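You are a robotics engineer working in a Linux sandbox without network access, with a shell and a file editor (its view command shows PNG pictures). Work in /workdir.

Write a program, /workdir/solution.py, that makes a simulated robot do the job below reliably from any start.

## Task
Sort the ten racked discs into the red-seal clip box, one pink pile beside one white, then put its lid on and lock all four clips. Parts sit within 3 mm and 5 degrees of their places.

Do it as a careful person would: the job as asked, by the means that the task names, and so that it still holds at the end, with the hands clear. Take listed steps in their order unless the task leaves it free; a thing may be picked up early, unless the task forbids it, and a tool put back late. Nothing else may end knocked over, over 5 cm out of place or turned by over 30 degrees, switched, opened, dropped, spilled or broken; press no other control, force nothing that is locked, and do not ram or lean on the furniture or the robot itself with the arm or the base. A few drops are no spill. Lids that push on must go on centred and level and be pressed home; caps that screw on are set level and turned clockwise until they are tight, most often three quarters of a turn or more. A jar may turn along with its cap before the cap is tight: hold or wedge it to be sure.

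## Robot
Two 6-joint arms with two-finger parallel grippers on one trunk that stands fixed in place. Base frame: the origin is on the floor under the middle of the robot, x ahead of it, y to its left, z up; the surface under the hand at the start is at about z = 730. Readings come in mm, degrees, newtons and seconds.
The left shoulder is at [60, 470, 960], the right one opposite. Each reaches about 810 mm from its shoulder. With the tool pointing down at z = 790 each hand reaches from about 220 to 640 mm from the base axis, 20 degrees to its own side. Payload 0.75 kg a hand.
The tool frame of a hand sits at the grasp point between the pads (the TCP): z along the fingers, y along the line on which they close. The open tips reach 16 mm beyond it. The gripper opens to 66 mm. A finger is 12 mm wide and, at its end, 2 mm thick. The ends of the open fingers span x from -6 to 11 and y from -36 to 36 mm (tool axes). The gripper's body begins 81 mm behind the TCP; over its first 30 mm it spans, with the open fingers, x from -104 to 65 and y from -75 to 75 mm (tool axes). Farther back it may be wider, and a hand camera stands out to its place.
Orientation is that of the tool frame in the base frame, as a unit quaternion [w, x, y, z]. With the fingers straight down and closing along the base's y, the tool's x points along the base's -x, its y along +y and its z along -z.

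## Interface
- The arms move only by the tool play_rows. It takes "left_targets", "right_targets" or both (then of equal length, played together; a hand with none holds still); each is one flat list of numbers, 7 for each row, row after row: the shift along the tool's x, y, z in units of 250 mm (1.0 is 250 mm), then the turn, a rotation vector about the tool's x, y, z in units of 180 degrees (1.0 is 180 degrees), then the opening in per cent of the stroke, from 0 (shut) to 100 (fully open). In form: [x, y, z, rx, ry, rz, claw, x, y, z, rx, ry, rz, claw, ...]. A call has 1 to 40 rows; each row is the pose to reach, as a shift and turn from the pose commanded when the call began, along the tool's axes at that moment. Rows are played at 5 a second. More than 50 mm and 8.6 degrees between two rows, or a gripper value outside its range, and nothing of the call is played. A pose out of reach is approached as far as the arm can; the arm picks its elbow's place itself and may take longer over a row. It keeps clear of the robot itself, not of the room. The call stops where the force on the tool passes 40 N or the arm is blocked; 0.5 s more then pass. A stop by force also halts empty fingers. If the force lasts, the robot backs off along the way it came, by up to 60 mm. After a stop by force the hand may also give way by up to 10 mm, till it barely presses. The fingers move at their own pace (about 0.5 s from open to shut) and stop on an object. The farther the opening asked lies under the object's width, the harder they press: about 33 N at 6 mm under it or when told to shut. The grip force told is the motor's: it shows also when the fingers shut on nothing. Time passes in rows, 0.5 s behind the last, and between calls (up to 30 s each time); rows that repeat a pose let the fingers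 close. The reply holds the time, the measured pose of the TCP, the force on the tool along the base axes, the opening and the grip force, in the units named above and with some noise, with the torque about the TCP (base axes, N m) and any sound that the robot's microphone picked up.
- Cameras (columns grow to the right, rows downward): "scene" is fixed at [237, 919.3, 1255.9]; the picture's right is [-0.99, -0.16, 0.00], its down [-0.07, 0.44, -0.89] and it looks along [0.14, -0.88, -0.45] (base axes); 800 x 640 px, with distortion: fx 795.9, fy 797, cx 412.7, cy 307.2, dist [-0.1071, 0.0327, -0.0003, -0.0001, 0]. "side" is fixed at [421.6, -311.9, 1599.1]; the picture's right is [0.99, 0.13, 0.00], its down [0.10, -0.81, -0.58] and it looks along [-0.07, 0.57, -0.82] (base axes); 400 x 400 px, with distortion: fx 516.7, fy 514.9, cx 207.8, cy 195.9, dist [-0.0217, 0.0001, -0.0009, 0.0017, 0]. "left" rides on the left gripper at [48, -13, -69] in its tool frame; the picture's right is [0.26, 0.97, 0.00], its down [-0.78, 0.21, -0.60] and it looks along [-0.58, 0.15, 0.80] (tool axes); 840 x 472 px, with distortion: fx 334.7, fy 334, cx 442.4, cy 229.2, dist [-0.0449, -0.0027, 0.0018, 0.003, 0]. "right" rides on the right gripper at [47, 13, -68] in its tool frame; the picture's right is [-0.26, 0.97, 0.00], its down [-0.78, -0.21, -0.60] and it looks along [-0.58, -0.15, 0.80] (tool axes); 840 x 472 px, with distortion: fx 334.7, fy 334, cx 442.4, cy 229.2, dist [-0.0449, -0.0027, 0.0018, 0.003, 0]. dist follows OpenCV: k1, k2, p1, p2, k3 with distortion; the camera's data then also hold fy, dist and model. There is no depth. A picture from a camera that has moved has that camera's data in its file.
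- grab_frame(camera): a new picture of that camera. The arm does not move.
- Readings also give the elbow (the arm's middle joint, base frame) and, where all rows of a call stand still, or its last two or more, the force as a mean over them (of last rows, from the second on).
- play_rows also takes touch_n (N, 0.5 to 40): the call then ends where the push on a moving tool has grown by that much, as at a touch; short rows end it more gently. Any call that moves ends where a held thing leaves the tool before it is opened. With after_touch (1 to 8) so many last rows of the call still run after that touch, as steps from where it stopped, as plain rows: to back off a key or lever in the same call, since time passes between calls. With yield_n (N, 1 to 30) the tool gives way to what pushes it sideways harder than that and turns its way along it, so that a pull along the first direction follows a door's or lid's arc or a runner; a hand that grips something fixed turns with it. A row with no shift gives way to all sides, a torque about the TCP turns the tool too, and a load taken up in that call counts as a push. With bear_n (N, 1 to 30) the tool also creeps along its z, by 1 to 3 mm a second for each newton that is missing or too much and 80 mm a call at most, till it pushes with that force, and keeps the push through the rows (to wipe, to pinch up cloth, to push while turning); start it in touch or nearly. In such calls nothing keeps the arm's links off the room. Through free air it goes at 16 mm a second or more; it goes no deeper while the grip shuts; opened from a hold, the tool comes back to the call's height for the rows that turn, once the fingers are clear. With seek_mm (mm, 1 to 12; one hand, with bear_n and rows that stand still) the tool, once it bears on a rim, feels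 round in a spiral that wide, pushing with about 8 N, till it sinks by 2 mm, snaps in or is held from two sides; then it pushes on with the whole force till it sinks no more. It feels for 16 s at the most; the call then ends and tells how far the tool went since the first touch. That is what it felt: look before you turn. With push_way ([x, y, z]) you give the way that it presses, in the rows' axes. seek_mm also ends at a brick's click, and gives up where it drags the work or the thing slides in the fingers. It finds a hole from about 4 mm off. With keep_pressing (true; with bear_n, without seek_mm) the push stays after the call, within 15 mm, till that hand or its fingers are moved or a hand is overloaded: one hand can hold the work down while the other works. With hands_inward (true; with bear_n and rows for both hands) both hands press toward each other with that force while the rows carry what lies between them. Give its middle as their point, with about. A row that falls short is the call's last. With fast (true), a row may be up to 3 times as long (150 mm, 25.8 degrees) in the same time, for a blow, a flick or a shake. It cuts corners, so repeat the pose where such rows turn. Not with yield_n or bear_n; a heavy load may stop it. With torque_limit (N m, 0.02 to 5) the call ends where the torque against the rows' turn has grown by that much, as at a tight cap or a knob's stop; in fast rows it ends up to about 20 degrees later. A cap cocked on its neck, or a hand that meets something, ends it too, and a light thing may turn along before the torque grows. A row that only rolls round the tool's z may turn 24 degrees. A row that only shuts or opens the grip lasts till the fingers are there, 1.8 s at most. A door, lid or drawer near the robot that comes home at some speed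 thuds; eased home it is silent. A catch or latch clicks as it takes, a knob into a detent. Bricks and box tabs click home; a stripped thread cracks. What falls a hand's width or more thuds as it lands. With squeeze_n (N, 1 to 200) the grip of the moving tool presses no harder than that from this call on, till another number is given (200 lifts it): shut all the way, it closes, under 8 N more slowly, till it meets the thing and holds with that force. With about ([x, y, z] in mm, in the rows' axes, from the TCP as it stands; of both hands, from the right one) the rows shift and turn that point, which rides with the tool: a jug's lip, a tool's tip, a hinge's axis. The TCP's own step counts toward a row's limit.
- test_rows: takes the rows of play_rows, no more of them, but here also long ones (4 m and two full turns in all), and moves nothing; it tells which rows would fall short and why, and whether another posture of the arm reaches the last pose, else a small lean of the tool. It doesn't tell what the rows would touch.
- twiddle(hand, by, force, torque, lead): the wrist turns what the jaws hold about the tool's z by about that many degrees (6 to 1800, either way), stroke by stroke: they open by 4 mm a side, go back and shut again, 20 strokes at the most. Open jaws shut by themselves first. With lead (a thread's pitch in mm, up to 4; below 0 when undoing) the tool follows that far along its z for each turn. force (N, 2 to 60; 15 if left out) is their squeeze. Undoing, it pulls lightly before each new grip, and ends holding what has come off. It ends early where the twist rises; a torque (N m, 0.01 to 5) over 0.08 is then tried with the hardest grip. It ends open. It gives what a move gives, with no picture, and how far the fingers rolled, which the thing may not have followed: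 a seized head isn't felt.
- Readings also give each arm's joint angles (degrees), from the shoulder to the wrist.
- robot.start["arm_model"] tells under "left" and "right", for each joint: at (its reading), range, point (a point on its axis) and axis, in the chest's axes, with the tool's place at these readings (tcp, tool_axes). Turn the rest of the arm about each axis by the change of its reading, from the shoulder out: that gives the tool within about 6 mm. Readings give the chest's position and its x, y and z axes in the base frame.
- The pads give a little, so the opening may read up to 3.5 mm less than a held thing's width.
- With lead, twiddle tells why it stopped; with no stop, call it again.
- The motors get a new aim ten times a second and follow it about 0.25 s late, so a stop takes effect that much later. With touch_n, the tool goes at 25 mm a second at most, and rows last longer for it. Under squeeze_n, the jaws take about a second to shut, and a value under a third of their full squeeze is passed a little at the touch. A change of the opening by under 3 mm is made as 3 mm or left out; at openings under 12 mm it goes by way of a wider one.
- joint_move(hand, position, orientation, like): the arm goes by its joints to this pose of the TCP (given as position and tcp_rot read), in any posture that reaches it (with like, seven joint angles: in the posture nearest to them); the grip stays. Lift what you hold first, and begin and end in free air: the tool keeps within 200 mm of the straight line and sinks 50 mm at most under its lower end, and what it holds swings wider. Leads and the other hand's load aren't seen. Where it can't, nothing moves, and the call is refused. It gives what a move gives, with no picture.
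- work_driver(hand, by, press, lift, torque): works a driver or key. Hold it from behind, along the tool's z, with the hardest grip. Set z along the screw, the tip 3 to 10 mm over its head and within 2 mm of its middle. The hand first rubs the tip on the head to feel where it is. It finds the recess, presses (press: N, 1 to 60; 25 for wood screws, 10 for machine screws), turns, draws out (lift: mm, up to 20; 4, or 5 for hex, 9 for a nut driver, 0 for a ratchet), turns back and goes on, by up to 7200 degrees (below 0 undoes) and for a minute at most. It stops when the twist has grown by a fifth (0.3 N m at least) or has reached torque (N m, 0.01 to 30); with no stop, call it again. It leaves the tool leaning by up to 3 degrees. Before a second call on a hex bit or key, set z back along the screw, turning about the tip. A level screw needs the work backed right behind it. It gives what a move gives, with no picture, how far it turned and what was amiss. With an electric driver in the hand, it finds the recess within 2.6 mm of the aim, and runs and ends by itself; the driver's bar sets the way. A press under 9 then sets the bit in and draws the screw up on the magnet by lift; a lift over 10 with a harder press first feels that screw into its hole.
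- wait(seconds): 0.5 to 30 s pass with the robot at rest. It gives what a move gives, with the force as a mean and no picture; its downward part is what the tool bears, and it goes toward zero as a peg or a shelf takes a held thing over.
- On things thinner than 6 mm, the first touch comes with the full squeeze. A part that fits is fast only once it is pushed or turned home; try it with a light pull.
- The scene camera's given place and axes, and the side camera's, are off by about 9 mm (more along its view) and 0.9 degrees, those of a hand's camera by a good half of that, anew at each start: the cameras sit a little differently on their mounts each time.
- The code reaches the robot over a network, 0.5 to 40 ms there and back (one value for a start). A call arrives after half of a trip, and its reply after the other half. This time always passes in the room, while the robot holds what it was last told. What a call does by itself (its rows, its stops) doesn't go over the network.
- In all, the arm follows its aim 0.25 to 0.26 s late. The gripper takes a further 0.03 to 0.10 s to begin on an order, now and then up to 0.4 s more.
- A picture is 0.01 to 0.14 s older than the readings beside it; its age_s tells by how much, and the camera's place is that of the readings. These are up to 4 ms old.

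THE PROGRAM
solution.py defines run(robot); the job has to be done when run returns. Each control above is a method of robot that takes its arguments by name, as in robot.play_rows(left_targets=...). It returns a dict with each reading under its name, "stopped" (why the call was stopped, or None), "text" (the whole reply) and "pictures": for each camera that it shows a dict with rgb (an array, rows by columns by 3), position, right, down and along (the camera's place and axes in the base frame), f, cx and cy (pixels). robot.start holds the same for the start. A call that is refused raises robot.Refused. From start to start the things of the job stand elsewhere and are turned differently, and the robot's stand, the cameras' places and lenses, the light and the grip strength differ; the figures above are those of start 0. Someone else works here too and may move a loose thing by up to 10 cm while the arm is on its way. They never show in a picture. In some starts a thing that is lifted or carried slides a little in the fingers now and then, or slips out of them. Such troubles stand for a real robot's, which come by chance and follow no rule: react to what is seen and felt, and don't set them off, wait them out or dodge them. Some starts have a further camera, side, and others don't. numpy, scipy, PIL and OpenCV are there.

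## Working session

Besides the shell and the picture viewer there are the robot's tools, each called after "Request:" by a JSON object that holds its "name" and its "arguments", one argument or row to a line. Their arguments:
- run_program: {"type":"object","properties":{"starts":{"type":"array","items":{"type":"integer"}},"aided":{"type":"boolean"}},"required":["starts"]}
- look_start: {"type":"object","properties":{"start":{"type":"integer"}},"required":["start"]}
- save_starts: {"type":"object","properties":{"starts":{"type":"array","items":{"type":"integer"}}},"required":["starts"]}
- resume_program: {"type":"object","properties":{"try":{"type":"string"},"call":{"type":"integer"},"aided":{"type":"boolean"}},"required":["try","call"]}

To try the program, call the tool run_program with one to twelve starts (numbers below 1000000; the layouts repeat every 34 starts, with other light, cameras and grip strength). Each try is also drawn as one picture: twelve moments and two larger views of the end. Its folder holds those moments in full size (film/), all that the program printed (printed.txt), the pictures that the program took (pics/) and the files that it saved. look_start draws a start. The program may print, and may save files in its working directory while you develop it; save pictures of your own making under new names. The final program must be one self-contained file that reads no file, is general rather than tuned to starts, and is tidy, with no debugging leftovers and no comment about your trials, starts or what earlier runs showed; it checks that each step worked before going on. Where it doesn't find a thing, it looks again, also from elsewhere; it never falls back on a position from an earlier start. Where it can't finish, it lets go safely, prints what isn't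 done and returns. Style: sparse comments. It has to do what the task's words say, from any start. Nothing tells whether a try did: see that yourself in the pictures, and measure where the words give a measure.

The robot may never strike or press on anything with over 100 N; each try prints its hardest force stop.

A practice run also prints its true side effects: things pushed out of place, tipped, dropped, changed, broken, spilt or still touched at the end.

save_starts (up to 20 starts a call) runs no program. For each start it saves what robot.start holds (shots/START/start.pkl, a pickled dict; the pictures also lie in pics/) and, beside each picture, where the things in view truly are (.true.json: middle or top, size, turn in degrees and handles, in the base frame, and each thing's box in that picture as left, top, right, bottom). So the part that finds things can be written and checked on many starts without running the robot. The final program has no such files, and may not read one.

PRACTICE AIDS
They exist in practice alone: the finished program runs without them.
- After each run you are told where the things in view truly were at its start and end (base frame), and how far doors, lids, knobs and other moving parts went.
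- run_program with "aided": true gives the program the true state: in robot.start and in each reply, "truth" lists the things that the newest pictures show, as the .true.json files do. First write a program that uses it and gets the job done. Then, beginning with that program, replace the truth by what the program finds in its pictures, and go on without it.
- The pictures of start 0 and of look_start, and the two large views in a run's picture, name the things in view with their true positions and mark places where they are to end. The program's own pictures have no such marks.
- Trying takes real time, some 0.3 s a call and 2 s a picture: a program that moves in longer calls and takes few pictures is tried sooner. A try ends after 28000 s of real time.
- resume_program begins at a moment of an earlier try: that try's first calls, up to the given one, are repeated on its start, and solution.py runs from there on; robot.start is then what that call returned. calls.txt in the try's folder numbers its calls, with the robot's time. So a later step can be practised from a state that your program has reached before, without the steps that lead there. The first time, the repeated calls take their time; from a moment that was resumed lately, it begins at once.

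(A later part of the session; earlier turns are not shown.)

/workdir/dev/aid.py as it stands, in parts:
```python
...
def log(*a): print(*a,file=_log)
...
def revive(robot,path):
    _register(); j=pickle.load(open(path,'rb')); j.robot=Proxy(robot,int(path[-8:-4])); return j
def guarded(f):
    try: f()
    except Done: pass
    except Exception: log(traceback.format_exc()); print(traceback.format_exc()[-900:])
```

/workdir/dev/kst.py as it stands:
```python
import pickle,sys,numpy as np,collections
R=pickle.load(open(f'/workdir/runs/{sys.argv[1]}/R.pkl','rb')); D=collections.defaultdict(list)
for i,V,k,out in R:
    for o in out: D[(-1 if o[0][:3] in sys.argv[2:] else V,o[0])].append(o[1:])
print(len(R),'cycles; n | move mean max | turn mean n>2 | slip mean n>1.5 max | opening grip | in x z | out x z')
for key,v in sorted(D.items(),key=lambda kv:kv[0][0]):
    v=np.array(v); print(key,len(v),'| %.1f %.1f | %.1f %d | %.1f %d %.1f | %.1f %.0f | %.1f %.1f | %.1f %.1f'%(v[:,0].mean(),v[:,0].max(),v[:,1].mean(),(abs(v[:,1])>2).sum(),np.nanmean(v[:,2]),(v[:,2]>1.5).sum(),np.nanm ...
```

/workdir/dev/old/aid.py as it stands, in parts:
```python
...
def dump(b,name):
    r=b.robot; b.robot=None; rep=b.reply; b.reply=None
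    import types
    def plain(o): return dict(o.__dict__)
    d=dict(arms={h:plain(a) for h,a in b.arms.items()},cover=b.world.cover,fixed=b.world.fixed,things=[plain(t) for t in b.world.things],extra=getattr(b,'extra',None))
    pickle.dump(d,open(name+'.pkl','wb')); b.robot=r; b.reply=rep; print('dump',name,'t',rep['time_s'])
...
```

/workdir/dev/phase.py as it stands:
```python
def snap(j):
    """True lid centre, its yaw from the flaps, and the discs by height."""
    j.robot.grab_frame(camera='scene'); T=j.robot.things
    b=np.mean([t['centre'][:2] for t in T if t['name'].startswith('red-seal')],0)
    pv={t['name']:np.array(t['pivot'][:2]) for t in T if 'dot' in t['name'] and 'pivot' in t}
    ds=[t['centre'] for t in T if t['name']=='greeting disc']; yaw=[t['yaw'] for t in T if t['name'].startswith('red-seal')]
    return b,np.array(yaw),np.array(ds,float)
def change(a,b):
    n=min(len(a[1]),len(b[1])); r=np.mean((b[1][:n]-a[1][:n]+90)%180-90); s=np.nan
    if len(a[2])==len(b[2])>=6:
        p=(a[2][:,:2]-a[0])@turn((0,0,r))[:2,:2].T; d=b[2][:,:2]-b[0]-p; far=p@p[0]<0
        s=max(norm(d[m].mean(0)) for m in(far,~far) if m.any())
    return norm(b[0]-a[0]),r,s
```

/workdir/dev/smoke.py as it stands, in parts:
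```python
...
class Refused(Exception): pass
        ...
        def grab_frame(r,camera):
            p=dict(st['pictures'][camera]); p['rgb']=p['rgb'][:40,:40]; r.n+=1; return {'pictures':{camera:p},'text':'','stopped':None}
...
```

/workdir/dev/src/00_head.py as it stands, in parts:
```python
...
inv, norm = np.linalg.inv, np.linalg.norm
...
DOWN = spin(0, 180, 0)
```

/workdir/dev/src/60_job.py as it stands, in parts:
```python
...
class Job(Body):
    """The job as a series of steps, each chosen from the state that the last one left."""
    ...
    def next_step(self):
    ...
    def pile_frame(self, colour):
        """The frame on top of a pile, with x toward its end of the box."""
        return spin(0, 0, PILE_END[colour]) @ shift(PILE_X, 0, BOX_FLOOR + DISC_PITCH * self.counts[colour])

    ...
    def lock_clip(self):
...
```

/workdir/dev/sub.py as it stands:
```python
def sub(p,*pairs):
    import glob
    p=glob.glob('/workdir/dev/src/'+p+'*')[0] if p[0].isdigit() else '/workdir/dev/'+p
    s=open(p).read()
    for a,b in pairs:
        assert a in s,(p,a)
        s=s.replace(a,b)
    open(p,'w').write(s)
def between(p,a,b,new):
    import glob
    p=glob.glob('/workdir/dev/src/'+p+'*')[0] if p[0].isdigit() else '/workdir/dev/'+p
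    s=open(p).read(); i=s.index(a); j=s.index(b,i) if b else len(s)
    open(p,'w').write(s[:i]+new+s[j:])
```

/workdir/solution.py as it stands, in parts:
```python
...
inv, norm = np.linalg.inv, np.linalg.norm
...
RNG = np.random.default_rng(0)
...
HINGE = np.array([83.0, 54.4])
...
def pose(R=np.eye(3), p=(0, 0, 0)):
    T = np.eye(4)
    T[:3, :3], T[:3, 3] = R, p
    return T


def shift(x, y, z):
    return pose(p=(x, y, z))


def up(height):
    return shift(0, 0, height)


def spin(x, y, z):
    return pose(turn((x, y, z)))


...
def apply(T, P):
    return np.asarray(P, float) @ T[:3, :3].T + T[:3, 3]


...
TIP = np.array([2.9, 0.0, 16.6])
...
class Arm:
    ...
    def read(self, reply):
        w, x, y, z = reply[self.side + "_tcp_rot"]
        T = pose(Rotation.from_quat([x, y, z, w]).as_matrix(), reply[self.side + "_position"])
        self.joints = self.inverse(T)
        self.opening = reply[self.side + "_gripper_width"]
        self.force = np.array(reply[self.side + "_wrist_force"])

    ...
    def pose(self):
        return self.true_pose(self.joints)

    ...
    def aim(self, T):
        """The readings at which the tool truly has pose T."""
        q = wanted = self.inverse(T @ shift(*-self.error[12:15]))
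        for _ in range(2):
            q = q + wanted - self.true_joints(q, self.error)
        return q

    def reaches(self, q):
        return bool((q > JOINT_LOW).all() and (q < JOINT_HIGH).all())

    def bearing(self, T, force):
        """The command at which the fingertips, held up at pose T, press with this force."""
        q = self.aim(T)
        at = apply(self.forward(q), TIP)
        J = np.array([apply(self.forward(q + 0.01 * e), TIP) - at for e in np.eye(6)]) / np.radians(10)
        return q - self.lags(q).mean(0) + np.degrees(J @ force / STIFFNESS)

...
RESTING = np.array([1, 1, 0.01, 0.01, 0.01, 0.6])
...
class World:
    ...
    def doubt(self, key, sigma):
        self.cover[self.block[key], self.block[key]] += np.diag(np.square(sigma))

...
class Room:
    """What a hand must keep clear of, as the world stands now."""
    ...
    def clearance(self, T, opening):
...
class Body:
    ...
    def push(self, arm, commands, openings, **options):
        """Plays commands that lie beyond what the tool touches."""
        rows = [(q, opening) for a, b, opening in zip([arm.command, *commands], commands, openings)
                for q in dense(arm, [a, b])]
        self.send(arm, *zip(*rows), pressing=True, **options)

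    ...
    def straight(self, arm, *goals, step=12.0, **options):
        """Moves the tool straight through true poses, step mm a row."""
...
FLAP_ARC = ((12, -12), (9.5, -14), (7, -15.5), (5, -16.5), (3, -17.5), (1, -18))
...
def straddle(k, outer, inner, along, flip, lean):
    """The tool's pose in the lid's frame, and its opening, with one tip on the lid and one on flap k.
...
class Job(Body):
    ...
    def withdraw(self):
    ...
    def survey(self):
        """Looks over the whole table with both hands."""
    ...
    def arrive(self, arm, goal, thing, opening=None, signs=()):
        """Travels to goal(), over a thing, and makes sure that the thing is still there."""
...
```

```bash
cd /workdir && grep -h "^J" runs/045_start7/log.txt | sed 's/top\[.*\]//' | head -34 | cut -c1-100; grep -h "^J" runs/047_start0/log.txt | sed 's/top\[.*\]//' | head -22 | cut -c1-100
```

```text
J right 2 (-48, 0, -90, 0)
J touch o60.8 g0 in-48.5,-0.8 out11.5,-10.6 box0.0 slip0.0 f50 
J r3 o61.4 g1 in-48.8,-1.0 out11.8,-11.0 box0.0 slip0.0 f51 
J r6 o56.7 g6 in-48.4,-1.3 out6.3,-15.9 box0.5 slip-0.1 f73 
J r8 o54.2 g8 in-48.4,-1.3 out3.3,-17.5 box0.5 slip-0.1 f83 
J r9 o52.7 g14 in-48.2,-1.2 out1.9,-17.5 box0.9 slip-0.0 f88 
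J r10 o50.0 g16 in-46.6,-1.2 out1.0,-16.5 box0.9 slip0.0 f90 CLICK
J open o57.2 g4 in-49.9,-1.2 out4.6,-18.5 box-2.2 slip-0.3 f90 
J up o56.2 g0 in-37.5,41.6 out16.0,24.3 box-0.4 slip-0.2 f90 
J right 3 (-48, 0, 90, -20)
J touch o61.2 g0 in-48.1,1.2 out12.3,-8.8 box0.0 slip0.0 f54 
J r3 o61.6 g1 in-47.8,0.8 out12.9,-9.3 box-0.2 slip0.2 f54 
J r6 o56.0 g2 in-48.3,0.7 out5.9,-13.5 box-0.5 slip0.4 f78 
J r8 o53.6 g7 in-48.5,0.5 out2.7,-15.3 box-0.5 slip0.0 f88 
J r9 o52.7 g12 in-48.8,0.6 out1.4,-15.2 box-1.1 slip0.3 f90 CLICK
J open o59.4 g2 in-52.8,0.6 out3.7,-17.7 box-4.9 slip2.7 f90 
J up o58.7 g0 in-39.3,41.5 out16.5,23.2 box-4.5 slip2.3 f90 
J left 0 (-48, 0, -90, 0)
J touch o61.0 g0 in-48.9,-1.0 out11.2,-11.2 box0.0 slip0.0 f53 
J r3 o61.4 g1 in-48.8,-1.5 out11.8,-11.7 box0.0 slip-0.0 f53 
J r6 o55.6 g2 in-48.6,-1.5 out5.1,-15.8 box0.0 slip-0.0 f79 
J r8 o53.8 g6 in-48.8,-1.5 out2.5,-17.7 box0.0 slip-0.0 f86 
J r9 o52.7 g13 in-49.0,-1.8 out1.2,-18.0 box-0.4 slip0.0 f89 
J r10 o51.8 g20 in-48.9,-1.7 out0.4,-17.6 box-0.9 slip0.1 f90 CLICK
J open o58.3 g0 in-52.0,-0.0 out3.4,-18.2 box-2.7 slip0.8 f90 
J up o58.3 g0 in-38.9,43.8 out16.6,25.7 box-2.7 slip0.8 f90 
J left 1 (-48, -30.5, -90, 40)
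J touch o61.2 g0 in-46.7,2.4 out13.5,-8.2 box0.0 slip0.0 f51 
J r3 o61.0 g0 in-46.7,1.8 out13.0,-10.3 box-0.7 slip0.6 f52 
J r6 o56.5 g6 in-47.3,1.4 out6.3,-15.8 box-1.1 slip0.5 f71 
J r8 o52.7 g5 in-47.5,1.4 out1.7,-17.2 box-1.8 slip0.6 f86 
J r9 o52.0 g10 in-47.8,1.5 out0.6,-17.1 box-2.2 slip0.8 f88 
J r10 o51.5 g18 in-48.2,1.7 out-0.3,-16.8 box-2.0 slip0.1 f90 CLICK
J open o58.3 g4 in-52.5,1.5 out2.0,-19.0 box-6.3 slip3.2 f90 
J left 2 (-48, 0, 90, 0)
J touch o60.8 g0 in-48.8,-1.3 out11.1,-11.6 box0.0 slip0.0 f51 
J r10 o50.8 g18 in-48.9,-1.8 out-0.5,-17.1 box-0.7 slip0.4 f90 CLICK
J open o52.2 g3 in-51.3,-2.0 out-1.6,-18.0 box-3.2 slip-0.1 f90 
J up o51.4 g0 in-35.5,40.7 out13.3,24.7 box-3.3 slip-0.4 f90 
J left 0 (-48, 0, -90, 0)
J touch o60.6 g0 in-48.2,-1.4 out11.6,-11.4 box0.0 slip0.0 f53 
J r10 o50.8 g19 in-48.0,-1.7 out0.4,-17.2 box-0.7 slip0.1 f90 CLICK
J open o52.2 g3 in-52.3,-1.6 out-2.6,-17.7 box-4.2 slip-2.8 f90 
J up o51.4 g0 in-38.0,41.1 out10.8,25.1 box-4.9 slip-1.8 f90 
J left 3 (-48, 0, -90, 0)
J touch o60.8 g0 in-48.1,-1.3 out11.9,-11.2 box0.0 slip0.0 f55 
J r10 o51.2 g20 in-47.4,-1.6 out1.4,-17.1 box-1.0 slip0.4 f90 CLICK
J open o53.2 g5 in-51.3,-1.7 out-0.9,-18.5 box-4.2 slip2.5 f90 
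J up o51.6 g0 in-37.4,38.7 out11.5,22.3 box-4.2 slip2.5 f90 
J left 1 (-48, 0, 90, 0)
J touch o60.4 g0 in-47.7,-1.3 out11.9,-11.4 box0.0 slip0.0 f44 
J r10 o49.0 g10 in-47.0,-2.1 out-0.5,-17.3 box1.1 slip-0.3 f85 
J fin o46.2 g11 in-44.7,-1.6 out-1.7,-18.6 box1.4 slip-0.5 f90 CLICK
J open o47.8 g5 in-42.7,-1.6 out1.8,-19.0 box2.8 slip-1.2 f90 
J up o46.2 g0 in-25.9,40.3 out17.1,23.3 box7.4 slip-1.3 f90 
```

```bash
cd /workdir && cat > dev/cyc.py <<'E'
class E(Dbg):
    def take(s,reply): s.robot.last=reply; super().take(reply)
    save=report=lambda *a:None
class Cycle:
    def __init__(s,j,arm,k,plan):
        s.j,s.arm,s.k,s.plan=j,arm,k,plan; s.L=j.world.lid.pose; s.outward=(s.L@spin(0,0,90*k))[:3,0]; s.S=[snap(j)]; s.out=[]
    def note(s,w):
        arm=s.arm; s.S.append(snap(s.j)); r=s.j.robot.last
        F=inv(s.L@spin(0,0,90*s.k)@shift(HINGE[s.k%2],0,0))@arm.pose; tips=sorted((apply(F,TIP+q*arm.opening/2*Y) for q in(1,-1)),key=lambda p:p[0])
        s.out.append((w,*change(*s.S[-2:]),arm.opening,r[arm.side+'_grasp_force'],*tips[0],*tips[1]))
    def stage(s,outer,inner,press):
        grip,width=straddle(s.k,outer,inner,*s.plan[1:])
        return s.arm.bearing(s.L@grip,-press*(Z+(12-outer[0])/90*s.outward)),width
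    def unload(s,n=6):
        arm=s.arm; s.j.push(arm,np.linspace(arm.command,arm.bearing(arm.pose,0*Z),n+1)[1:],[arm.asked]*n)
def cycles(robot,count,variants,body,ks=(1,3,0,2),first=lambda V:(FLAP_ARC[0],-48)):
    j=revive(robot,'/workdir/runs/042_start0/s0405.pkl'); j.__class__=E; j.snaps=0; w=j.world; arm=j.arms['left']; R=[]
    def go():
        for i in range(count):
            V=variants[i%len(variants)]; k=ks[(i//len(variants))%len(ks)]; outer,inner=first(V)
            try:
                if j.lost: j.survey()
                G=[(abs(arm.aim(w.lid.pose@straddle(k,outer,inner,0,f,0)[0])[5]),f) for f in (90,-90)]
                plan=(inner,RNG.uniform(-6,6),min(G)[1],0); grip,width=straddle(k,outer,*plan)
                if not arm.reaches(arm.aim(w.lid.pose@grip)) or Room(w,[w.lid,w.box]).clearance(w.lid.pose@grip,width)<0: log('skip',k); continue
                j.arrive(arm,lambda:up(35)@w.lid.pose@grip,w.lid,width)
                j.straight(arm,up(12)@w.lid.pose@grip,w.lid.pose@grip,step=5); c=Cycle(j,arm,k,plan)
                try: body(c,j,arm,V)
                except Trouble: c.note('STOP')
                j.straight(arm,arm.pose@up(-45),step=9); R.append((i,V,k,c.out)); pickle.dump(R,open('R.pkl','wb'))
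                if c.S[-1][2][:,2].min(initial=999)<700: break
                w.doubt(w.lid,4*RESTING)
            except Trouble as e:
                log('K trouble',e); j.withdraw()
    guarded(go)
E
cat > dev/e20.py <<'E'
def body(c,j,arm,V):
    if V<2:
        cs,ws=zip(*(c.stage((10,-17),-48,p) for p in (5,10,14,17,20,20,20,20,20,20,20)))
        j.push(arm,cs,[ws[0]-(V==1)*3*max(0,(n-5)//2) for n in range(11)])
    else:
        cs,ws=zip(*(c.stage(o,-48,p) for o,p in zip(FLAP_ARC[:1]*2+FLAP_ARC,(5,10,14,17,20,20,20,20))))
        j.push(arm,cs+cs[-1:]*3,[*ws,*ws[-1]-np.array([3,6,6])])
    c.note('main'); c.unload(); c.note('unload')
def run(robot): cycles(robot,72,(0,1,2),body,first=lambda V:((10,-17),-48) if V<2 else (FLAP_ARC[0],-48))
E
cat > dev/mc.sh <<'E'
#!/bin/bash
cd /workdir; cat dev/src/*.py dev/aid.py dev/phase.py dev/cyc.py dev/$1.py > solution.py; python3 -c "compile(open('solution.py').read(),'s','exec')"
E
chmod +x dev/mc.sh; dev/mc.sh e20
```

```text
(no output)
```

Request:
{"name": "resume_program", "arguments": {
  "try": "042_start0",
  "call": 405,
  "aided": true
}}

```text
start 0: the program ran to its end; ended at 1442 s after 639 calls; force stops 3, the hardest at 40 N; side effects: none; picture: runs/053_start0/film.png
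truly, at the start (base frame, mm): red-seal clip box middle [394.0, 158.0, 760.0], turned -133.0 degrees; greeting disc middle [428.0, 398.0, 775.0], turned -115.0 degrees; greeting disc middle [461.0, 383.0, 775.0], turned -115.0 degrees; greeting disc middle [494.0, 368.0, 775.0], turned -115.0 degrees; greeting disc middle [526.0, 353.0, 775.0], turned -115.0 degrees; greeting disc middle [559.0, 338.0, 775.0], turned -115.0 degrees; greeting disc middle [327.0, -4.0, 775.0], turned -90.0 degrees; greeting disc middle [363.0, -4.0, 775.0], turned -90.0 degrees; greeting disc middle [399.0, -4.0, 775.0], turned -90.0 degrees; greeting disc middle [435.0, -5.0, 775.0], turned -90.0 degrees; greeting disc middle [471.0, -5.0, 775.0], turned -90.0 degrees; red-seal lid middle [564.0, 180.0, 776.0], turned -96.0 degrees; disc rack middle [399.0, -4.0, 744.0], turned -90.0 degrees; disc rack middle [494.0, 368.0, 744.0], turned -115.0 degrees; red lid one-dot clip middle [554.0, 88.0, 780.0], turned to 0.0 degrees (shut 90.0, open 0.0); red lid four-dot clip middle [500.0, 187.0, 780.0], turned to 0.0 degrees (shut 90.0, open 0.0)
truly, at the end (base frame, mm): red-seal clip box middle [355.0, 153.0, 760.0], turned 29.0 degrees; greeting disc middle [324.0, 138.0, 733.0], turned -48.0 degrees; greeting disc middle [324.0, 138.0, 734.0], turned -49.0 degrees; greeting disc middle [324.0, 138.0, 736.0], turned -51.0 degrees; greeting disc middle [383.0, 176.0, 737.0], turned 123.0 degrees; greeting disc middle [385.0, 173.0, 733.0], turned 93.0 degrees; greeting disc middle [324.0, 138.0, 737.0], turned 127.0 degrees; greeting disc middle [384.0, 174.0, 736.0], turned 77.0 degrees; greeting disc middle [325.0, 139.0, 739.0], turned 128.0 degrees; greeting disc middle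 [327.0, 140.0, 740.0], turned 139.0 degrees; red-seal lid middle [356.0, 153.0, 792.0], turned 29.0 degrees; red lid one-dot clip middle [428.0, 194.0, 785.0], turned to 90.0 degrees (shut 90.0, open 0.0); red lid four-dot clip middle [383.0, 105.0, 785.0], turned to 90.0 degrees (shut 90.0, open 0.0); red lid two-dot clip middle [329.0, 201.0, 785.0], turned to 90.0 degrees (shut 90.0, open 0.0); lid block middle [564.0, 180.0, 752.0], turned -96.0 degrees; red lid three-dot clip middle [284.0, 113.0, 785.0], turned to 90.0 degrees (shut 90.0, open 0.0)
truly, parts that move: red lid one-dot clip turns from 90 (shut) to 0 (open) degrees: 0 at the start, 0 to 90 on the way, 90 at the end; red lid four-dot clip turns from 90 (shut) to 0 (open) degrees: 0 at the start, 0 to 90 on the way, 90 at the end; red lid three-dot clip turns from 90 (shut) to 0 (open) degrees: 90 at the start, 90 to 90 on the way, 90 at the end; red lid two-dot clip turns from 90 (shut) to 0 (open) degrees: 90 at the start, 90 to 90 on the way, 90 at the end
```

```bash
cd /workdir; python3 dev/kst.py 053_start0; grep -c skip runs/053_start0/log.txt; grep "K trouble\|Error" runs/053_start0/log.txt | cut -c1-120 | head -5
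```

```text
69 cycles; n | move mean max | turn mean n>2 | slip mean n>1.5 max | opening grip | in x z | out x z
(0, 'main') 21 | 0.4 2.5 | 0.4 1 | 0.6 1 4.3 | 60.6 3 | -47.9 -1.8 | 10.9 -16.8
(0, 'unload') 21 | 0.4 3.0 | 1.0 4 | 0.7 3 3.5 | 59.9 0 | -47.9 -1.3 | 10.2 -16.2
(0, 'STOP') 1 | 8.3 8.3 | 10.0 1 | 9.4 1 9.4 | 60.2 0 | -49.1 -1.4 | 9.3 -16.3
(1, 'main') 24 | 1.2 4.1 | 0.7 3 | 1.5 3 12.9 | 55.1 4 | -47.5 -1.8 | 5.8 -15.7
(1, 'unload') 23 | 0.2 0.7 | 0.0 0 | 0.5 0 1.1 | 54.1 1 | -47.3 -1.6 | 5.1 -15.2
(1, 'STOP') 1 | 0.0 0.0 | 4.5 1 | 2.3 1 2.3 | 54.0 0 | -46.8 -0.4 | 5.4 -13.9
(2, 'main') 23 | 0.8 2.5 | 1.0 3 | 1.6 4 11.9 | 50.1 15 | -46.4 -1.9 | 1.4 -17.1
(2, 'unload') 23 | 1.3 3.8 | 0.0 0 | 0.5 0 1.1 | 47.0 5 | -44.3 -1.5 | 0.5 -15.9
0
K trouble the left arm did not get there (stopped in row 1 (left hand): the force on the tool passed its limit at 40 N (
K trouble the lid has moved
K trouble the lid has moved
```

```bash
cd /workdir && cat > dev/e21.py <<'E'
VS={0:((10,-17),-48,9),1:((10,-17),-48,14),2:((10,-17),-48,20),3:((10,-17),-48,28),4:((-8,-2),-48,20),5:((22,-12),-12,20)}
def body(c,j,arm,V):
    o,i,p=VS[V]
    cs,ws=zip(*(c.stage(o,i,q*p) for q in [.25,.5,.7,.85]+[1]*14))
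    j.push(arm,cs,ws); c.note('main'); c.unload(); c.note('unload')
def run(robot): cycles(robot,108,tuple(VS),body,first=lambda V:VS[V][:2])
E
python3 - <<'E'
exec(open('/workdir/dev/sub.py').read())
sub('cyc.py',("-press*(Z+(12-outer[0])/90*s.outward)","-press*(Z+min(max(12-outer[0],0),11)/90*s.outward*(outer[0]>0))"),
("                j.arrive(arm,lambda:up(35)@w.lid.pose@grip,w.lid,width)\n","""                if not R or R[-1][2]!=k or any(o[1]>1.5 or abs(o[2])>1.5 for o in R[-1][3]): j.arrive(arm,lambda:up(35)@w.lid.pose@grip,w.lid,width)
                else: j.straight(arm,up(30)@w.lid.pose@grip,opening=width)
"""))
E
dev/mc.sh e21
```

```text
(no output)
```

Request:
{"name": "resume_program", "arguments": {
  "try": "042_start0",
  "call": 405,
  "aided": true
}}

```text
start 0: the program ran to its end; ended at 1506 s after 691 calls; force stops 2, the hardest at 393 N; side effects: red box on the floor; red box/cap on the floor; greeting white on the floor; greeting white on the floor; greeting white on the floor; greeting pink on the floor; picture: runs/054_start0/film.png
truly, at the start (base frame, mm): red-seal clip box middle [394.0, 158.0, 760.0], turned -133.0 degrees; greeting disc middle [428.0, 398.0, 775.0], turned -115.0 degrees; greeting disc middle [461.0, 383.0, 775.0], turned -115.0 degrees; greeting disc middle [494.0, 368.0, 775.0], turned -115.0 degrees; greeting disc middle [526.0, 353.0, 775.0], turned -115.0 degrees; greeting disc middle [559.0, 338.0, 775.0], turned -115.0 degrees; greeting disc middle [327.0, -4.0, 775.0], turned -90.0 degrees; greeting disc middle [363.0, -4.0, 775.0], turned -90.0 degrees; greeting disc middle [399.0, -4.0, 775.0], turned -90.0 degrees; greeting disc middle [435.0, -5.0, 775.0], turned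 -90.0 degrees; greeting disc middle [471.0, -5.0, 775.0], turned -90.0 degrees; red-seal lid middle [564.0, 180.0, 776.0], turned -96.0 degrees; disc rack middle [399.0, -4.0, 744.0], turned -90.0 degrees; disc rack middle [494.0, 368.0, 744.0], turned -115.0 degrees; red lid one-dot clip middle [554.0, 88.0, 780.0], turned to 0.0 degrees (shut 90.0, open 0.0); red lid four-dot clip middle [500.0, 187.0, 780.0], turned to 0.0 degrees (shut 90.0, open 0.0)
truly, at the end (base frame, mm): 
truly, parts that move: red lid one-dot clip turns from 90 (shut) to 0 (open) degrees: 0 at the start, 0 to 90 on the way, 90 at the end; red lid four-dot clip turns from 90 (shut) to 0 (open) degrees: 0 at the start, 0 to 90 on the way, 90 at the end; red lid three-dot clip turns from 90 (shut) to 0 (open) degrees: 90 at the start, -13.3 to 90 on the way, -13.3 at the end; red lid two-dot clip turns from 90 (shut) to 0 (open) degrees: 90 at the start, -13.5 to 90 on the way, -13.5 at the end
```

```bash
cd /workdir; python3 dev/kst.py 054_start0; grep -c skip runs/054_start0/log.txt; grep "K trouble\|Error" runs/054_start0/log.txt | cut -c1-120 | head -5; python3 - <<'E'
import pickle
R=pickle.load(open('/workdir/runs/054_start0/R.pkl','rb'))
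print('; '.join(f'{i} V{V} k{k} {o[0][:2]} m{o[1]:.0f} r{o[2]:.0f} s{o[3]:.0f}' for i,V,k,out in R for o in out if o[3]>1.5 or abs(o[2])>2))
E
```

```text
83 cycles; n | move mean max | turn mean n>2 | slip mean n>1.5 max | opening grip | in x z | out x z
(0, 'main') 13 | 0.2 1.1 | 0.5 1 | 0.6 1 3.2 | 59.9 1 | -47.6 -1.6 | 10.4 -16.5
(0, 'unload') 13 | 0.8 4.5 | 0.9 2 | 1.5 3 10.4 | 59.6 0 | -47.8 -0.9 | 10.0 -15.8
(0, 'STOP') 1 | 2.2 2.2 | 13.0 1 | 9.6 1 9.6 | 59.6 0 | -46.4 -1.5 | 11.3 -16.4
(1, 'main') 14 | 0.5 4.0 | 0.0 0 | 0.5 1 1.7 | 60.0 2 | -47.3 -1.7 | 10.8 -16.6
(1, 'unload') 14 | 0.5 3.6 | 0.3 1 | 0.8 2 4.0 | 59.6 0 | -47.4 -1.2 | 10.4 -16.1
(2, 'main') 14 | 0.2 1.1 | 0.0 0 | 0.4 0 0.6 | 60.2 2 | -47.6 -1.8 | 10.7 -16.7
(2, 'unload') 14 | 0.1 0.5 | 0.0 0 | 0.1 0 0.5 | 59.6 0 | -47.7 -1.5 | 10.0 -16.3
(3, 'main') 14 | 0.3 1.8 | 0.6 1 | 1.4 1 15.0 | 60.7 4 | -47.8 -1.9 | 11.0 -16.8
(3, 'unload') 14 | 0.1 1.4 | 0.4 1 | 0.4 1 3.8 | 59.7 0 | -47.8 -1.3 | 10.0 -16.1
(4, 'main') 14 | 1.2 3.6 | 0.0 0 | 1.2 3 3.4 | 39.7 1 | -45.5 1.5 | -5.8 1.7
(4, 'unload') 14 | 0.4 1.0 | 0.0 0 | 0.5 0 1.0 | 39.5 0 | -45.6 1.9 | -6.2 2.1
(5, 'main') 13 | 1.4 6.0 | 0.8 1 | 1.5 1 11.7 | 36.4 3 | -11.7 -1.6 | 23.3 -11.6
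(5, 'unload') 12 | 0.2 1.0 | 0.0 0 | 0.5 0 1.2 | 35.6 0 | -11.6 -1.0 | 22.6 -10.9
(5, 'STOP') 1 | 310.2 310.2 | 71.5 1 | nan 0 nan | 61.6 34 | -36.1 55.0 | 22.0 34.9
1
0 V0 k1 un m4 r6 s10; 1 V1 k1 un m4 r1 s4; 5 V5 k1 ma m6 r10 s12; 13 V1 k0 ma m4 r0 s2; 22 V4 k2 ma m3 r0 s3; 24 V0 k1 ma m1 r6 s3; 27 V3 k1 ma m2 r8 s15; 30 V0 k3 un m1 r7 s5; 48 V0 k1 ST m2 r13 s10; 51 V3 k1 un m1 r6 s4; 52 V4 k1 ma m4 r0 s3; 60 V0 k0 un m4 r-1 s4; 67 V1 k2 un m2 r3 s4; 76 V4 k1 ma m3 r0 s3; 83 V5 k3 ST m310 r72 snan/workdir/dev/kst.py:7: RuntimeWarning: Mean of empty slice
  v=np.array(v); print(key,len(v),'| %.1f %.1f | %.1f %d | %.1f %d %.1f | %.1f %.0f | %.1f %.1f | %.1f %.1f'%(v[:,0].mean(),v[:,0].max(),v[:,1].mean(),(abs(v[:,1])>2).sum(),np.nanmean(v[:,2]),(v[:,2]>1.5).sum(),np.nanmax(v[:,2]),*v[:,[3,4,5,7,8,10]].mean(0)))
/workdir/dev/kst.py:7: RuntimeWarning: All-NaN slice encountered
  v=np.array(v); print(key,len(v),'| %.1f %.1f | %.1f %d | %.1f %d %.1f | %.1f %.0f | %.1f %.1f | %.1f %.1f'%(v[:,0].mean(),v[:,0].max(),v[:,1].mean(),(abs(v[:,1])>2).sum(),np.nanmean(v[:,2]),(v[:,2]>1.5).sum(),np.nanmax(v[:,2]),*v[:,[3,4,5,7,8,10]].mean(0)))
```

```bash
cd /workdir && grep "^==" runs/042_start0/log.txt | tail -8 | cut -c1-32 | tr '\n' ' '; cat > dev/e22.py <<'E'
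def item(j,name):
    j.robot.grab_frame(camera='scene'); t=[t for t in j.robot.things if t['name']==name][0]; return np.r_[t['centre'][:2],t['yaw']]
def probe(j,arm,what,thing,name,spots,count=14,top=12):
    w=j.world; o=[]; moved=True
    for i in range(count):
        local,width=spots[i%len(spots)]
        G=min((local@spin(0,0,f) for f in (0,180)),key=lambda G:abs(arm.aim(thing.pose@G@shift(*-TIP))[5]))@shift(*-TIP)
        try:
            if moved: j.arrive(arm,lambda:up(70)@thing.pose@G,thing,width)
            else: j.straight(arm,up(15)@thing.pose@G,opening=width)
            a=item(j,name); T=thing.pose@G; j.straight(arm,up(10)@T,T,step=6)
            try: j.push(arm,[arm.bearing(T,-p*top*Z) for p in (0,.2,.4,.6,.8,1,1,.8,.6,.4,.2,0)*3],[width]*36); s=''
            except Trouble: s='!'
            j.straight(arm,up(25)@arm.pose,step=9); d=item(j,name)-a; d[2]=(d[2]+90)%180-90; moved=abs(d).max()>1
            o.append(f'{norm(d[:2]):.0f}'+(f'r{d[2]:.0f}' if abs(d[2])>1 else '')+s)
            if moved: w.doubt(thing,4*RESTING); j.straight(arm,up(50)@arm.pose,step=9)
        except Trouble as e: o.append('T'); j.withdraw(); moved=True; j.lost=False
    log('P',what,' '.join(o)); j.straight(arm,up(70)@arm.pose,step=9)
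def run(robot):
    j=revive(robot,'/workdir/runs/042_start0/s%04d.pkl'%STATE); j.__class__=E; j.snaps=0; w=j.world; arm=j.arms['left']; w.loose=[*w.racks,w.box,w.lid]
    one=lambda k,inner=-48:(straddle(k,(10,-17),inner,0,90,0)[0]@shift(*TIP),60)
    tip=lambda k:(spin(0,0,90*k)@shift(0,6,-2)@DOWN@spin(0,15,0),3)
    def go():
        probe(j,arm,'lid on block',w.lid,'red-seal lid',[tip(0),tip(2)])
        probe(j,arm,'pile',w.box,'red-seal clip box',[(j.pile_frame('white')@shift(-20,y,0)@DOWN,3) for y in (8,-8)])
        for _ in range(6):
            if not j.lid_on:
                try: Job.next_step(j)()
                except Trouble as e: log('P',e); j.withdraw()
        for n in range(3):
            probe(j,arm,f'closed, open clips {list(j.open_clips)}',w.lid,'red-seal lid',[(spin(0,0,90*k)@shift(6,0,-2)@spin(0,0,90)@DOWN@spin(0,15,0),3) for k in (1,3)])
            for _ in range(2*(n<2)):
                try: j.lock_clip()
                except Trouble as e: log('P',e); j.withdraw()
    guarded(go)
E
```

```text
== #294 lay_disc t=385 wall=632, == #313 pick_lid t=410 wall=632, == #328 lay_lid t=426 wall=632,1 == #355 lock_clip t=459 wall=633 == #369 lock_clip t=481 wall=633 == #379 lock_clip t=499 wall=633 == #392 lock_clip t=523 wall=633 == #405 inspect t=540 wall=633,1 
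```

```bash
cd /workdir && echo "STATE=313" >> dev/e22.py && dev/mc.sh e22
```

```text
(no output)
```

Request:
{"name": "resume_program", "arguments": {
  "try": "042_start0",
  "call": 313,
  "aided": true
}}

```text
start 0: the program ran to its end; ended at 1268 s after 440 calls; force stops 0; side effects: none; picture: runs/055_start0/film.png
truly, at the start (base frame, mm): red-seal clip box middle [394.0, 158.0, 760.0], turned -133.0 degrees; greeting disc middle [428.0, 398.0, 775.0], turned -115.0 degrees; greeting disc middle [461.0, 383.0, 775.0], turned -115.0 degrees; greeting disc middle [494.0, 368.0, 775.0], turned -115.0 degrees; greeting disc middle [526.0, 353.0, 775.0], turned -115.0 degrees; greeting disc middle [559.0, 338.0, 775.0], turned -115.0 degrees; greeting disc middle [327.0, -4.0, 775.0], turned -90.0 degrees; greeting disc middle [363.0, -4.0, 775.0], turned -90.0 degrees; greeting disc middle [399.0, -4.0, 775.0], turned -90.0 degrees; greeting disc middle [435.0, -5.0, 775.0], turned -90.0 degrees; greeting disc middle [471.0, -5.0, 775.0], turned -90.0 degrees; red-seal lid middle [564.0, 180.0, 776.0], turned -96.0 degrees; disc rack middle [399.0, -4.0, 744.0], turned -90.0 degrees; disc rack middle [494.0, 368.0, 744.0], turned -115.0 degrees; red lid one-dot clip middle [554.0, 88.0, 780.0], turned to 0.0 degrees (shut 90.0, open 0.0); red lid four-dot clip middle [500.0, 187.0, 780.0], turned to 0.0 degrees (shut 90.0, open 0.0)
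truly, at the end (base frame, mm): red-seal clip box middle [396.0, 153.0, 760.0], turned -133.0 degrees; greeting disc middle [422.0, 178.0, 733.0], turned 147.0 degrees; greeting disc middle [366.0, 132.0, 735.0], turned 131.0 degrees; greeting disc middle [420.0, 179.0, 734.0], turned 144.0 degrees; greeting disc middle [420.0, 179.0, 736.0], turned 144.0 degrees; greeting disc middle [366.0, 132.0, 737.0], turned -4.0 degrees; greeting disc middle [366.0, 132.0, 733.0], turned -35.0 degrees; greeting disc middle [421.0, 178.0, 737.0], turned -41.0 degrees; greeting disc middle [368.0, 130.0, 736.0], turned -50.0 degrees; greeting disc middle [419.0, 180.0, 739.0], turned -34.0 degrees; greeting disc middle [422.0, 178.0, 740.0], turned -21.0 degrees; red-seal lid middle [396.0, 153.0, 792.0], turned -133.0 degrees; red lid two-dot clip middle [436.0, 115.0, 785.0], turned to 90.0 degrees (shut 90.0, open 0.0); red lid four-dot clip middle [356.0, 191.0, 785.0], turned to 90.0 degrees (shut 90.0, open 0.0); red lid three-dot clip middle [453.0, 213.0, 785.0], turned to 90.0 degrees (shut 90.0, open 0.0); red lid one-dot clip middle [339.0, 92.0, 785.0], turned to 90.0 degrees (shut 90.0, open 0.0)
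truly, parts that move: red lid one-dot clip turns from 90 (shut) to 0 (open) degrees: 0 at the start, 0 to 90 on the way, 90 at the end; red lid four-dot clip turns from 90 (shut) to 0 (open) degrees: 0 at the start, 0 to 90 on the way, 90 at the end; red lid three-dot clip turns from 90 (shut) to 0 (open) degrees: 0 at the start, 0 to 90 on the way, 90 at the end; red lid two-dot clip turns from 90 (shut) to 0 (open) degrees: 0 at the start, 0 to 90 on the way, 90 at the end
```

```bash
cd /workdir; grep "^P \|Error" runs/055_start0/log.txt | cut -c1-160
```

```text
P lid on block 1 T 0 T 1 T 0 T 1 T 1 T 0 T
P pile 0 0 0 0 0 0 0 0 1 0 1 0 1 0
P closed, open clips [0, 1, 2, 3] 1 1 T 0 1 T 0 T 1 T 1 T 1 T
P closed, open clips [1, 2] 1 T 1 T 1 1 0 T 1 T 1 T 0 T
P closed, open clips [] 1 1 T 1 T 0 T 0 T 0 T 1 T 0
```

```bash
cd /workdir && cat > dev/e23.py <<'E'
def item(j,name='red-seal lid'):
    j.robot.grab_frame(camera='scene'); t=[t for t in j.robot.things if t['name']==name][0]; return np.r_[t['centre'][:2],t['yaw']]
def config(k,roll,lean,yaw,width,x,flip,low=False):
    """One tip at x from the lid's middle toward flap k; the other tip lies outward of it, lower by the roll."""
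    R=spin(0,0,yaw)@spin(0,roll,0)@up(4.8*abs(np.sin(np.radians(lean))))
    return spin(0,0,90*k)@shift(x,0,-2)@R@shift((-1 if low else 1)*width/2,0,0)@spin(0,0,flip)@DOWN@spin(0,lean,0)@shift(*-TIP),width
def sweep(robot,C,rounds,top=12):
    j=revive(robot,'/workdir/runs/042_start0/s0405.pkl'); j.__class__=E; j.snaps=0; w=j.world; arm=j.arms['left']; out={n:[] for n in C}
    def go():
        for i in range(rounds):
            k=(1,3)[i%2]; moved=True
            for n,c in C.items():
                try:
                    if j.lost: j.survey()
                    flip=min((90,-90),key=lambda f:abs(arm.aim(w.lid.pose@config(k,0,0,0,60,0,f)[0])[5]))
                    G,width=config(k,*c[:5],flip,*c[5:])
                    if moved: j.arrive(arm,lambda:up(45)@w.lid.pose@G,w.lid,width)
                    else: j.straight(arm,up(30)@w.lid.pose@G,opening=width)
                    a=item(j); T=w.lid.pose@G; j.straight(arm,up(10)@T,T,step=6); s=''
                    try:
                        for _ in range(2): j.push(arm,[arm.bearing(T,-p*top*Z) for p in (0,.2,.4,.6,.8,1,1,.8,.6,.4,.2,0)*3],[width]*36)
                    except Trouble: s='!'
                    j.straight(arm,up(30)@arm.pose,step=9); d=item(j)-a; d[2]=(d[2]+90)%180-90; moved=abs(d).max()>1
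                    out[n].append(f'{norm(d[:2]):.0f}'+(f'r{d[2]:.0f}' if abs(d[2])>1 else '')+s)
                    if moved: w.doubt(w.lid,4*RESTING)
                except Trouble as e: out[n].append('T'); log('T',e); j.withdraw(); moved=True
    guarded(go)
    for n,o in out.items(): log('P',n,' '.join(o))
E
cp dev/e23.py dev/sweep.py; cat > dev/e23.py <<'E'
def run(robot): sweep(robot,{'base':(14,0,0,60,6),'lower tip':(14,0,0,20,6,True),'both':(0,0,0,60,-30),'lean+':(14,18,0,60,6),'lean-':(14,-18,0,60,6),'yaw':(14,0,15,62,8),'roll4':(4,0,0,60,6)},8)
E
sed -i 's#dev/cyc.py#dev/cyc.py dev/sweep.py#' dev/mc.sh; dev/mc.sh e23
```

```text
(no output)
```

Request:
{"name": "resume_program", "arguments": {
  "try": "042_start0",
  "call": 405,
  "aided": true
}}

```text
start 0: the program ran to its end; ended at 1600 s after 435 calls; force stops 13, the hardest at 40 N; side effects: none; picture: runs/056_start0/film.png
truly, at the start (base frame, mm): red-seal clip box middle [394.0, 158.0, 760.0], turned -133.0 degrees; greeting disc middle [428.0, 398.0, 775.0], turned -115.0 degrees; greeting disc middle [461.0, 383.0, 775.0], turned -115.0 degrees; greeting disc middle [494.0, 368.0, 775.0], turned -115.0 degrees; greeting disc middle [526.0, 353.0, 775.0], turned -115.0 degrees; greeting disc middle [559.0, 338.0, 775.0], turned -115.0 degrees; greeting disc middle [327.0, -4.0, 775.0], turned -90.0 degrees; greeting disc middle [363.0, -4.0, 775.0], turned -90.0 degrees; greeting disc middle [399.0, -4.0, 775.0], turned -90.0 degrees; greeting disc middle [435.0, -5.0, 775.0], turned -90.0 degrees; greeting disc middle [471.0, -5.0, 775.0], turned -90.0 degrees; red-seal lid middle [564.0, 180.0, 776.0], turned -96.0 degrees; disc rack middle [399.0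, -4.0, 744.0], turned -90.0 degrees; disc rack middle [494.0, 368.0, 744.0], turned -115.0 degrees; red lid one-dot clip middle [554.0, 88.0, 780.0], turned to 0.0 degrees (shut 90.0, open 0.0); red lid four-dot clip middle [500.0, 187.0, 780.0], turned to 0.0 degrees (shut 90.0, open 0.0)
truly, at the end (base frame, mm): red-seal clip box middle [462.0, 195.0, 760.0], turned -92.0 degrees; greeting disc middle [461.0, 229.0, 733.0], turned 112.0 degrees; greeting disc middle [463.0, 159.0, 734.0], turned 166.0 degrees; greeting disc middle [461.0, 229.0, 734.0], turned 121.0 degrees; greeting disc middle [461.0, 229.0, 736.0], turned 138.0 degrees; greeting disc middle [464.0, 159.0, 737.0], turned 15.0 degrees; greeting disc middle [463.0, 159.0, 733.0], turned 5.0 degrees; greeting disc middle [461.0, 229.0, 737.0], turned -51.0 degrees; greeting disc middle [463.0, 159.0, 736.0], turned -27.0 degrees; greeting disc middle [462.0, 174.0, 739.0], turned -77.0 degrees; greeting disc middle [462.0, 166.0, 740.0], turned -73.0 degrees; red-seal lid middle [461.0, 194.0, 792.0], turned -92.0 degrees; red lid two-dot clip middle [516.0, 192.0, 785.0], turned to 90.0 degrees (shut 90.0, open 0.0); red lid one-dot clip middle [458.0, 111.0, 785.0], turned to 90.0 degrees (shut 90.0, open 0.0); red lid four-dot clip middle [400.0, 196.0, 787.0], turned to 56.0 degrees (shut 90.0, open 0.0); lid block middle [574.0, 180.0, 752.0], turned -93.0 degrees
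truly, parts that move: red lid one-dot clip turns from 90 (shut) to 0 (open) degrees: 0 at the start, 0 to 90 on the way, 90 at the end; red lid four-dot clip turns from 90 (shut) to 0 (open) degrees: 0 at the start, -5.1 to 90 on the way, 56 at the end; red lid three-dot clip turns from 90 (shut) to 0 (open) degrees: 90 at the start, -14.9 to 90 on the way, -14.6 at the end; red lid two-dot clip turns from 90 (shut) to 0 (open) degrees: 90 at the start, 90 to 90 on the way, 90 at the end
```

```bash
cd /workdir; grep "^P \|Error\|^T " runs/056_start0/log.txt | cut -c1-160 | uniq -c | tail -12
```

```text
      4 T the lid has moved
      1 P base 12r28 T 4r7! 2r5! 6r8 1r8 5r4! 3r17
      1 P lower tip 1 1 3r16! 6r35 11r31! 2r12 4r14 1r9
      1 P both 16r-23 1 1 2r5 6r9! 1 4r11 3
      1 P lean+ 8r30 3 4r8 1r13 9r16 51r-70 4r2 0
      1 P lean- 3 1 7r17! 4r26 9r5! T 9r14 4r27
      1 P yaw 10r16 0 6r17! T 4r2! 1 7r8 T
      1 P roll4 15r30 1 1! 0 2r4! 1 3r15 1r9!
```

```bash
cd /workdir && python3 - <<'E'
exec(open('/workdir/dev/sub.py').read())
sub('sweep.py',("def sweep(robot,C,rounds,top=12):","def sweep(robot,C,rounds,top=12,state='042_start0/s0405'):"),("'/workdir/runs/042_start0/s0405.pkl'","f'/workdir/runs/{state}.pkl'"))
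E
cat > dev/e24.py <<'E'
def run(robot): sweep(robot,{'base':(14,0,0,60,6),'closed':(0,15,0,3,6)},8,state='050_start44/s0456')
E
dev/mc.sh e24
```

```text
(no output)
```

Request:
{"name": "resume_program", "arguments": {
  "try": "050_start44",
  "call": 456,
  "aided": true
}}

```text
start 44: the program ran to its end; ended at 967 s after 120 calls; force stops 0; side effects: none; picture: runs/057_start44/film.png
truly, at the start (base frame, mm): red-seal clip box middle [360.0, 212.0, 760.0], turned 177.0 degrees; greeting disc middle [325.0, 360.0, 775.0], turned -78.0 degrees; greeting disc middle [360.0, 368.0, 775.0], turned -78.0 degrees; greeting disc middle [396.0, 375.0, 775.0], turned -78.0 degrees; greeting disc middle [431.0, 383.0, 775.0], turned -78.0 degrees; greeting disc middle [466.0, 390.0, 775.0], turned -78.0 degrees; greeting disc middle [343.0, -79.0, 775.0], turned -87.0 degrees; greeting disc middle [379.0, -77.0, 775.0], turned -87.0 degrees; greeting disc middle [415.0, -75.0, 775.0], turned -87.0 degrees; greeting disc middle [450.0, -73.0, 775.0], turned -87.0 degrees; greeting disc middle [486.0, -71.0, 775.0], turned -87.0 degrees; red-seal lid middle [555.0, 190.0, 776.0], turned -76.0 degrees; disc rack middle [415.0, -75.0, 744.0], turned -87.0 degrees; red lid four-dot clip middle [492.0, 175.0, 780.0], turned to 0.0 degrees (shut 90.0, open 0.0); red lid one-dot clip middle [577.0, 101.0, 780.0], turned to 0.0 degrees (shut 90.0, open 0.0); disc rack middle [396.0, 375.0, 744.0], turned -78.0 degrees
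truly, at the end (base frame, mm): red-seal clip box middle [359.0, 206.0, 760.0], turned 179.0 degrees; greeting disc middle [324.0, 210.0, 734.0], turned -83.0 degrees; greeting disc middle [395.0, 205.0, 733.0], turned -99.0 degrees; greeting disc middle [324.0, 209.0, 733.0], turned 80.0 degrees; greeting disc middle [324.0, 209.0, 736.0], turned -85.0 degrees; greeting disc middle [395.0, 207.0, 735.0], turned -100.0 degrees; greeting disc middle [395.0, 207.0, 737.0], turned -69.0 degrees; greeting disc middle [324.0, 209.0, 737.0], turned -115.0 degrees; greeting disc middle [395.0, 207.0, 736.0], turned -69.0 degrees; greeting disc middle [324.0, 208.0, 739.0], turned -127.0 degrees; greeting disc middle [324.0, 207.0, 740.0], turned -128.0 degrees; red-seal lid middle [359.0, 206.0, 792.0], turned -1.0 degrees; red lid two-dot clip middle [361.0, 262.0, 785.0], turned to 90.0 degrees (shut 90.0, open 0.0); red lid four-dot clip middle [358.0, 151.0, 785.0], turned to 90.0 degrees (shut 90.0, open 0.0); red lid one-dot clip middle [442.0, 204.0, 785.0], turned to 90.0 degrees (shut 90.0, open 0.0); red lid three-dot clip middle [277.0, 208.0, 785.0], turned to 90.0 degrees (shut 90.0, open 0.0)
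truly, parts that move: red lid four-dot clip turns from 90 (shut) to 0 (open) degrees: 0 at the start, 0 to 90 on the way, 90 at the end; red lid one-dot clip turns from 90 (shut) to 0 (open) degrees: 0 at the start, 0 to 90 on the way, 90 at the end; red lid three-dot clip turns from 90 (shut) to 0 (open) degrees: 0 at the start, 0 to 90 on the way, 90 at the end; red lid two-dot clip turns from 90 (shut) to 0 (open) degrees: 0 at the start, 0 to 90 on the way, 90 at the end
```

```bash
cd /workdir; grep "^P \|Error\|^T " runs/057_start44/log.txt | cut -c1-160 | uniq -c | tail -12
```

```text
      1 P base 1 1 0 1 0 0 0 1
      1 P closed 1 1 0 1 0 1 0 1
```

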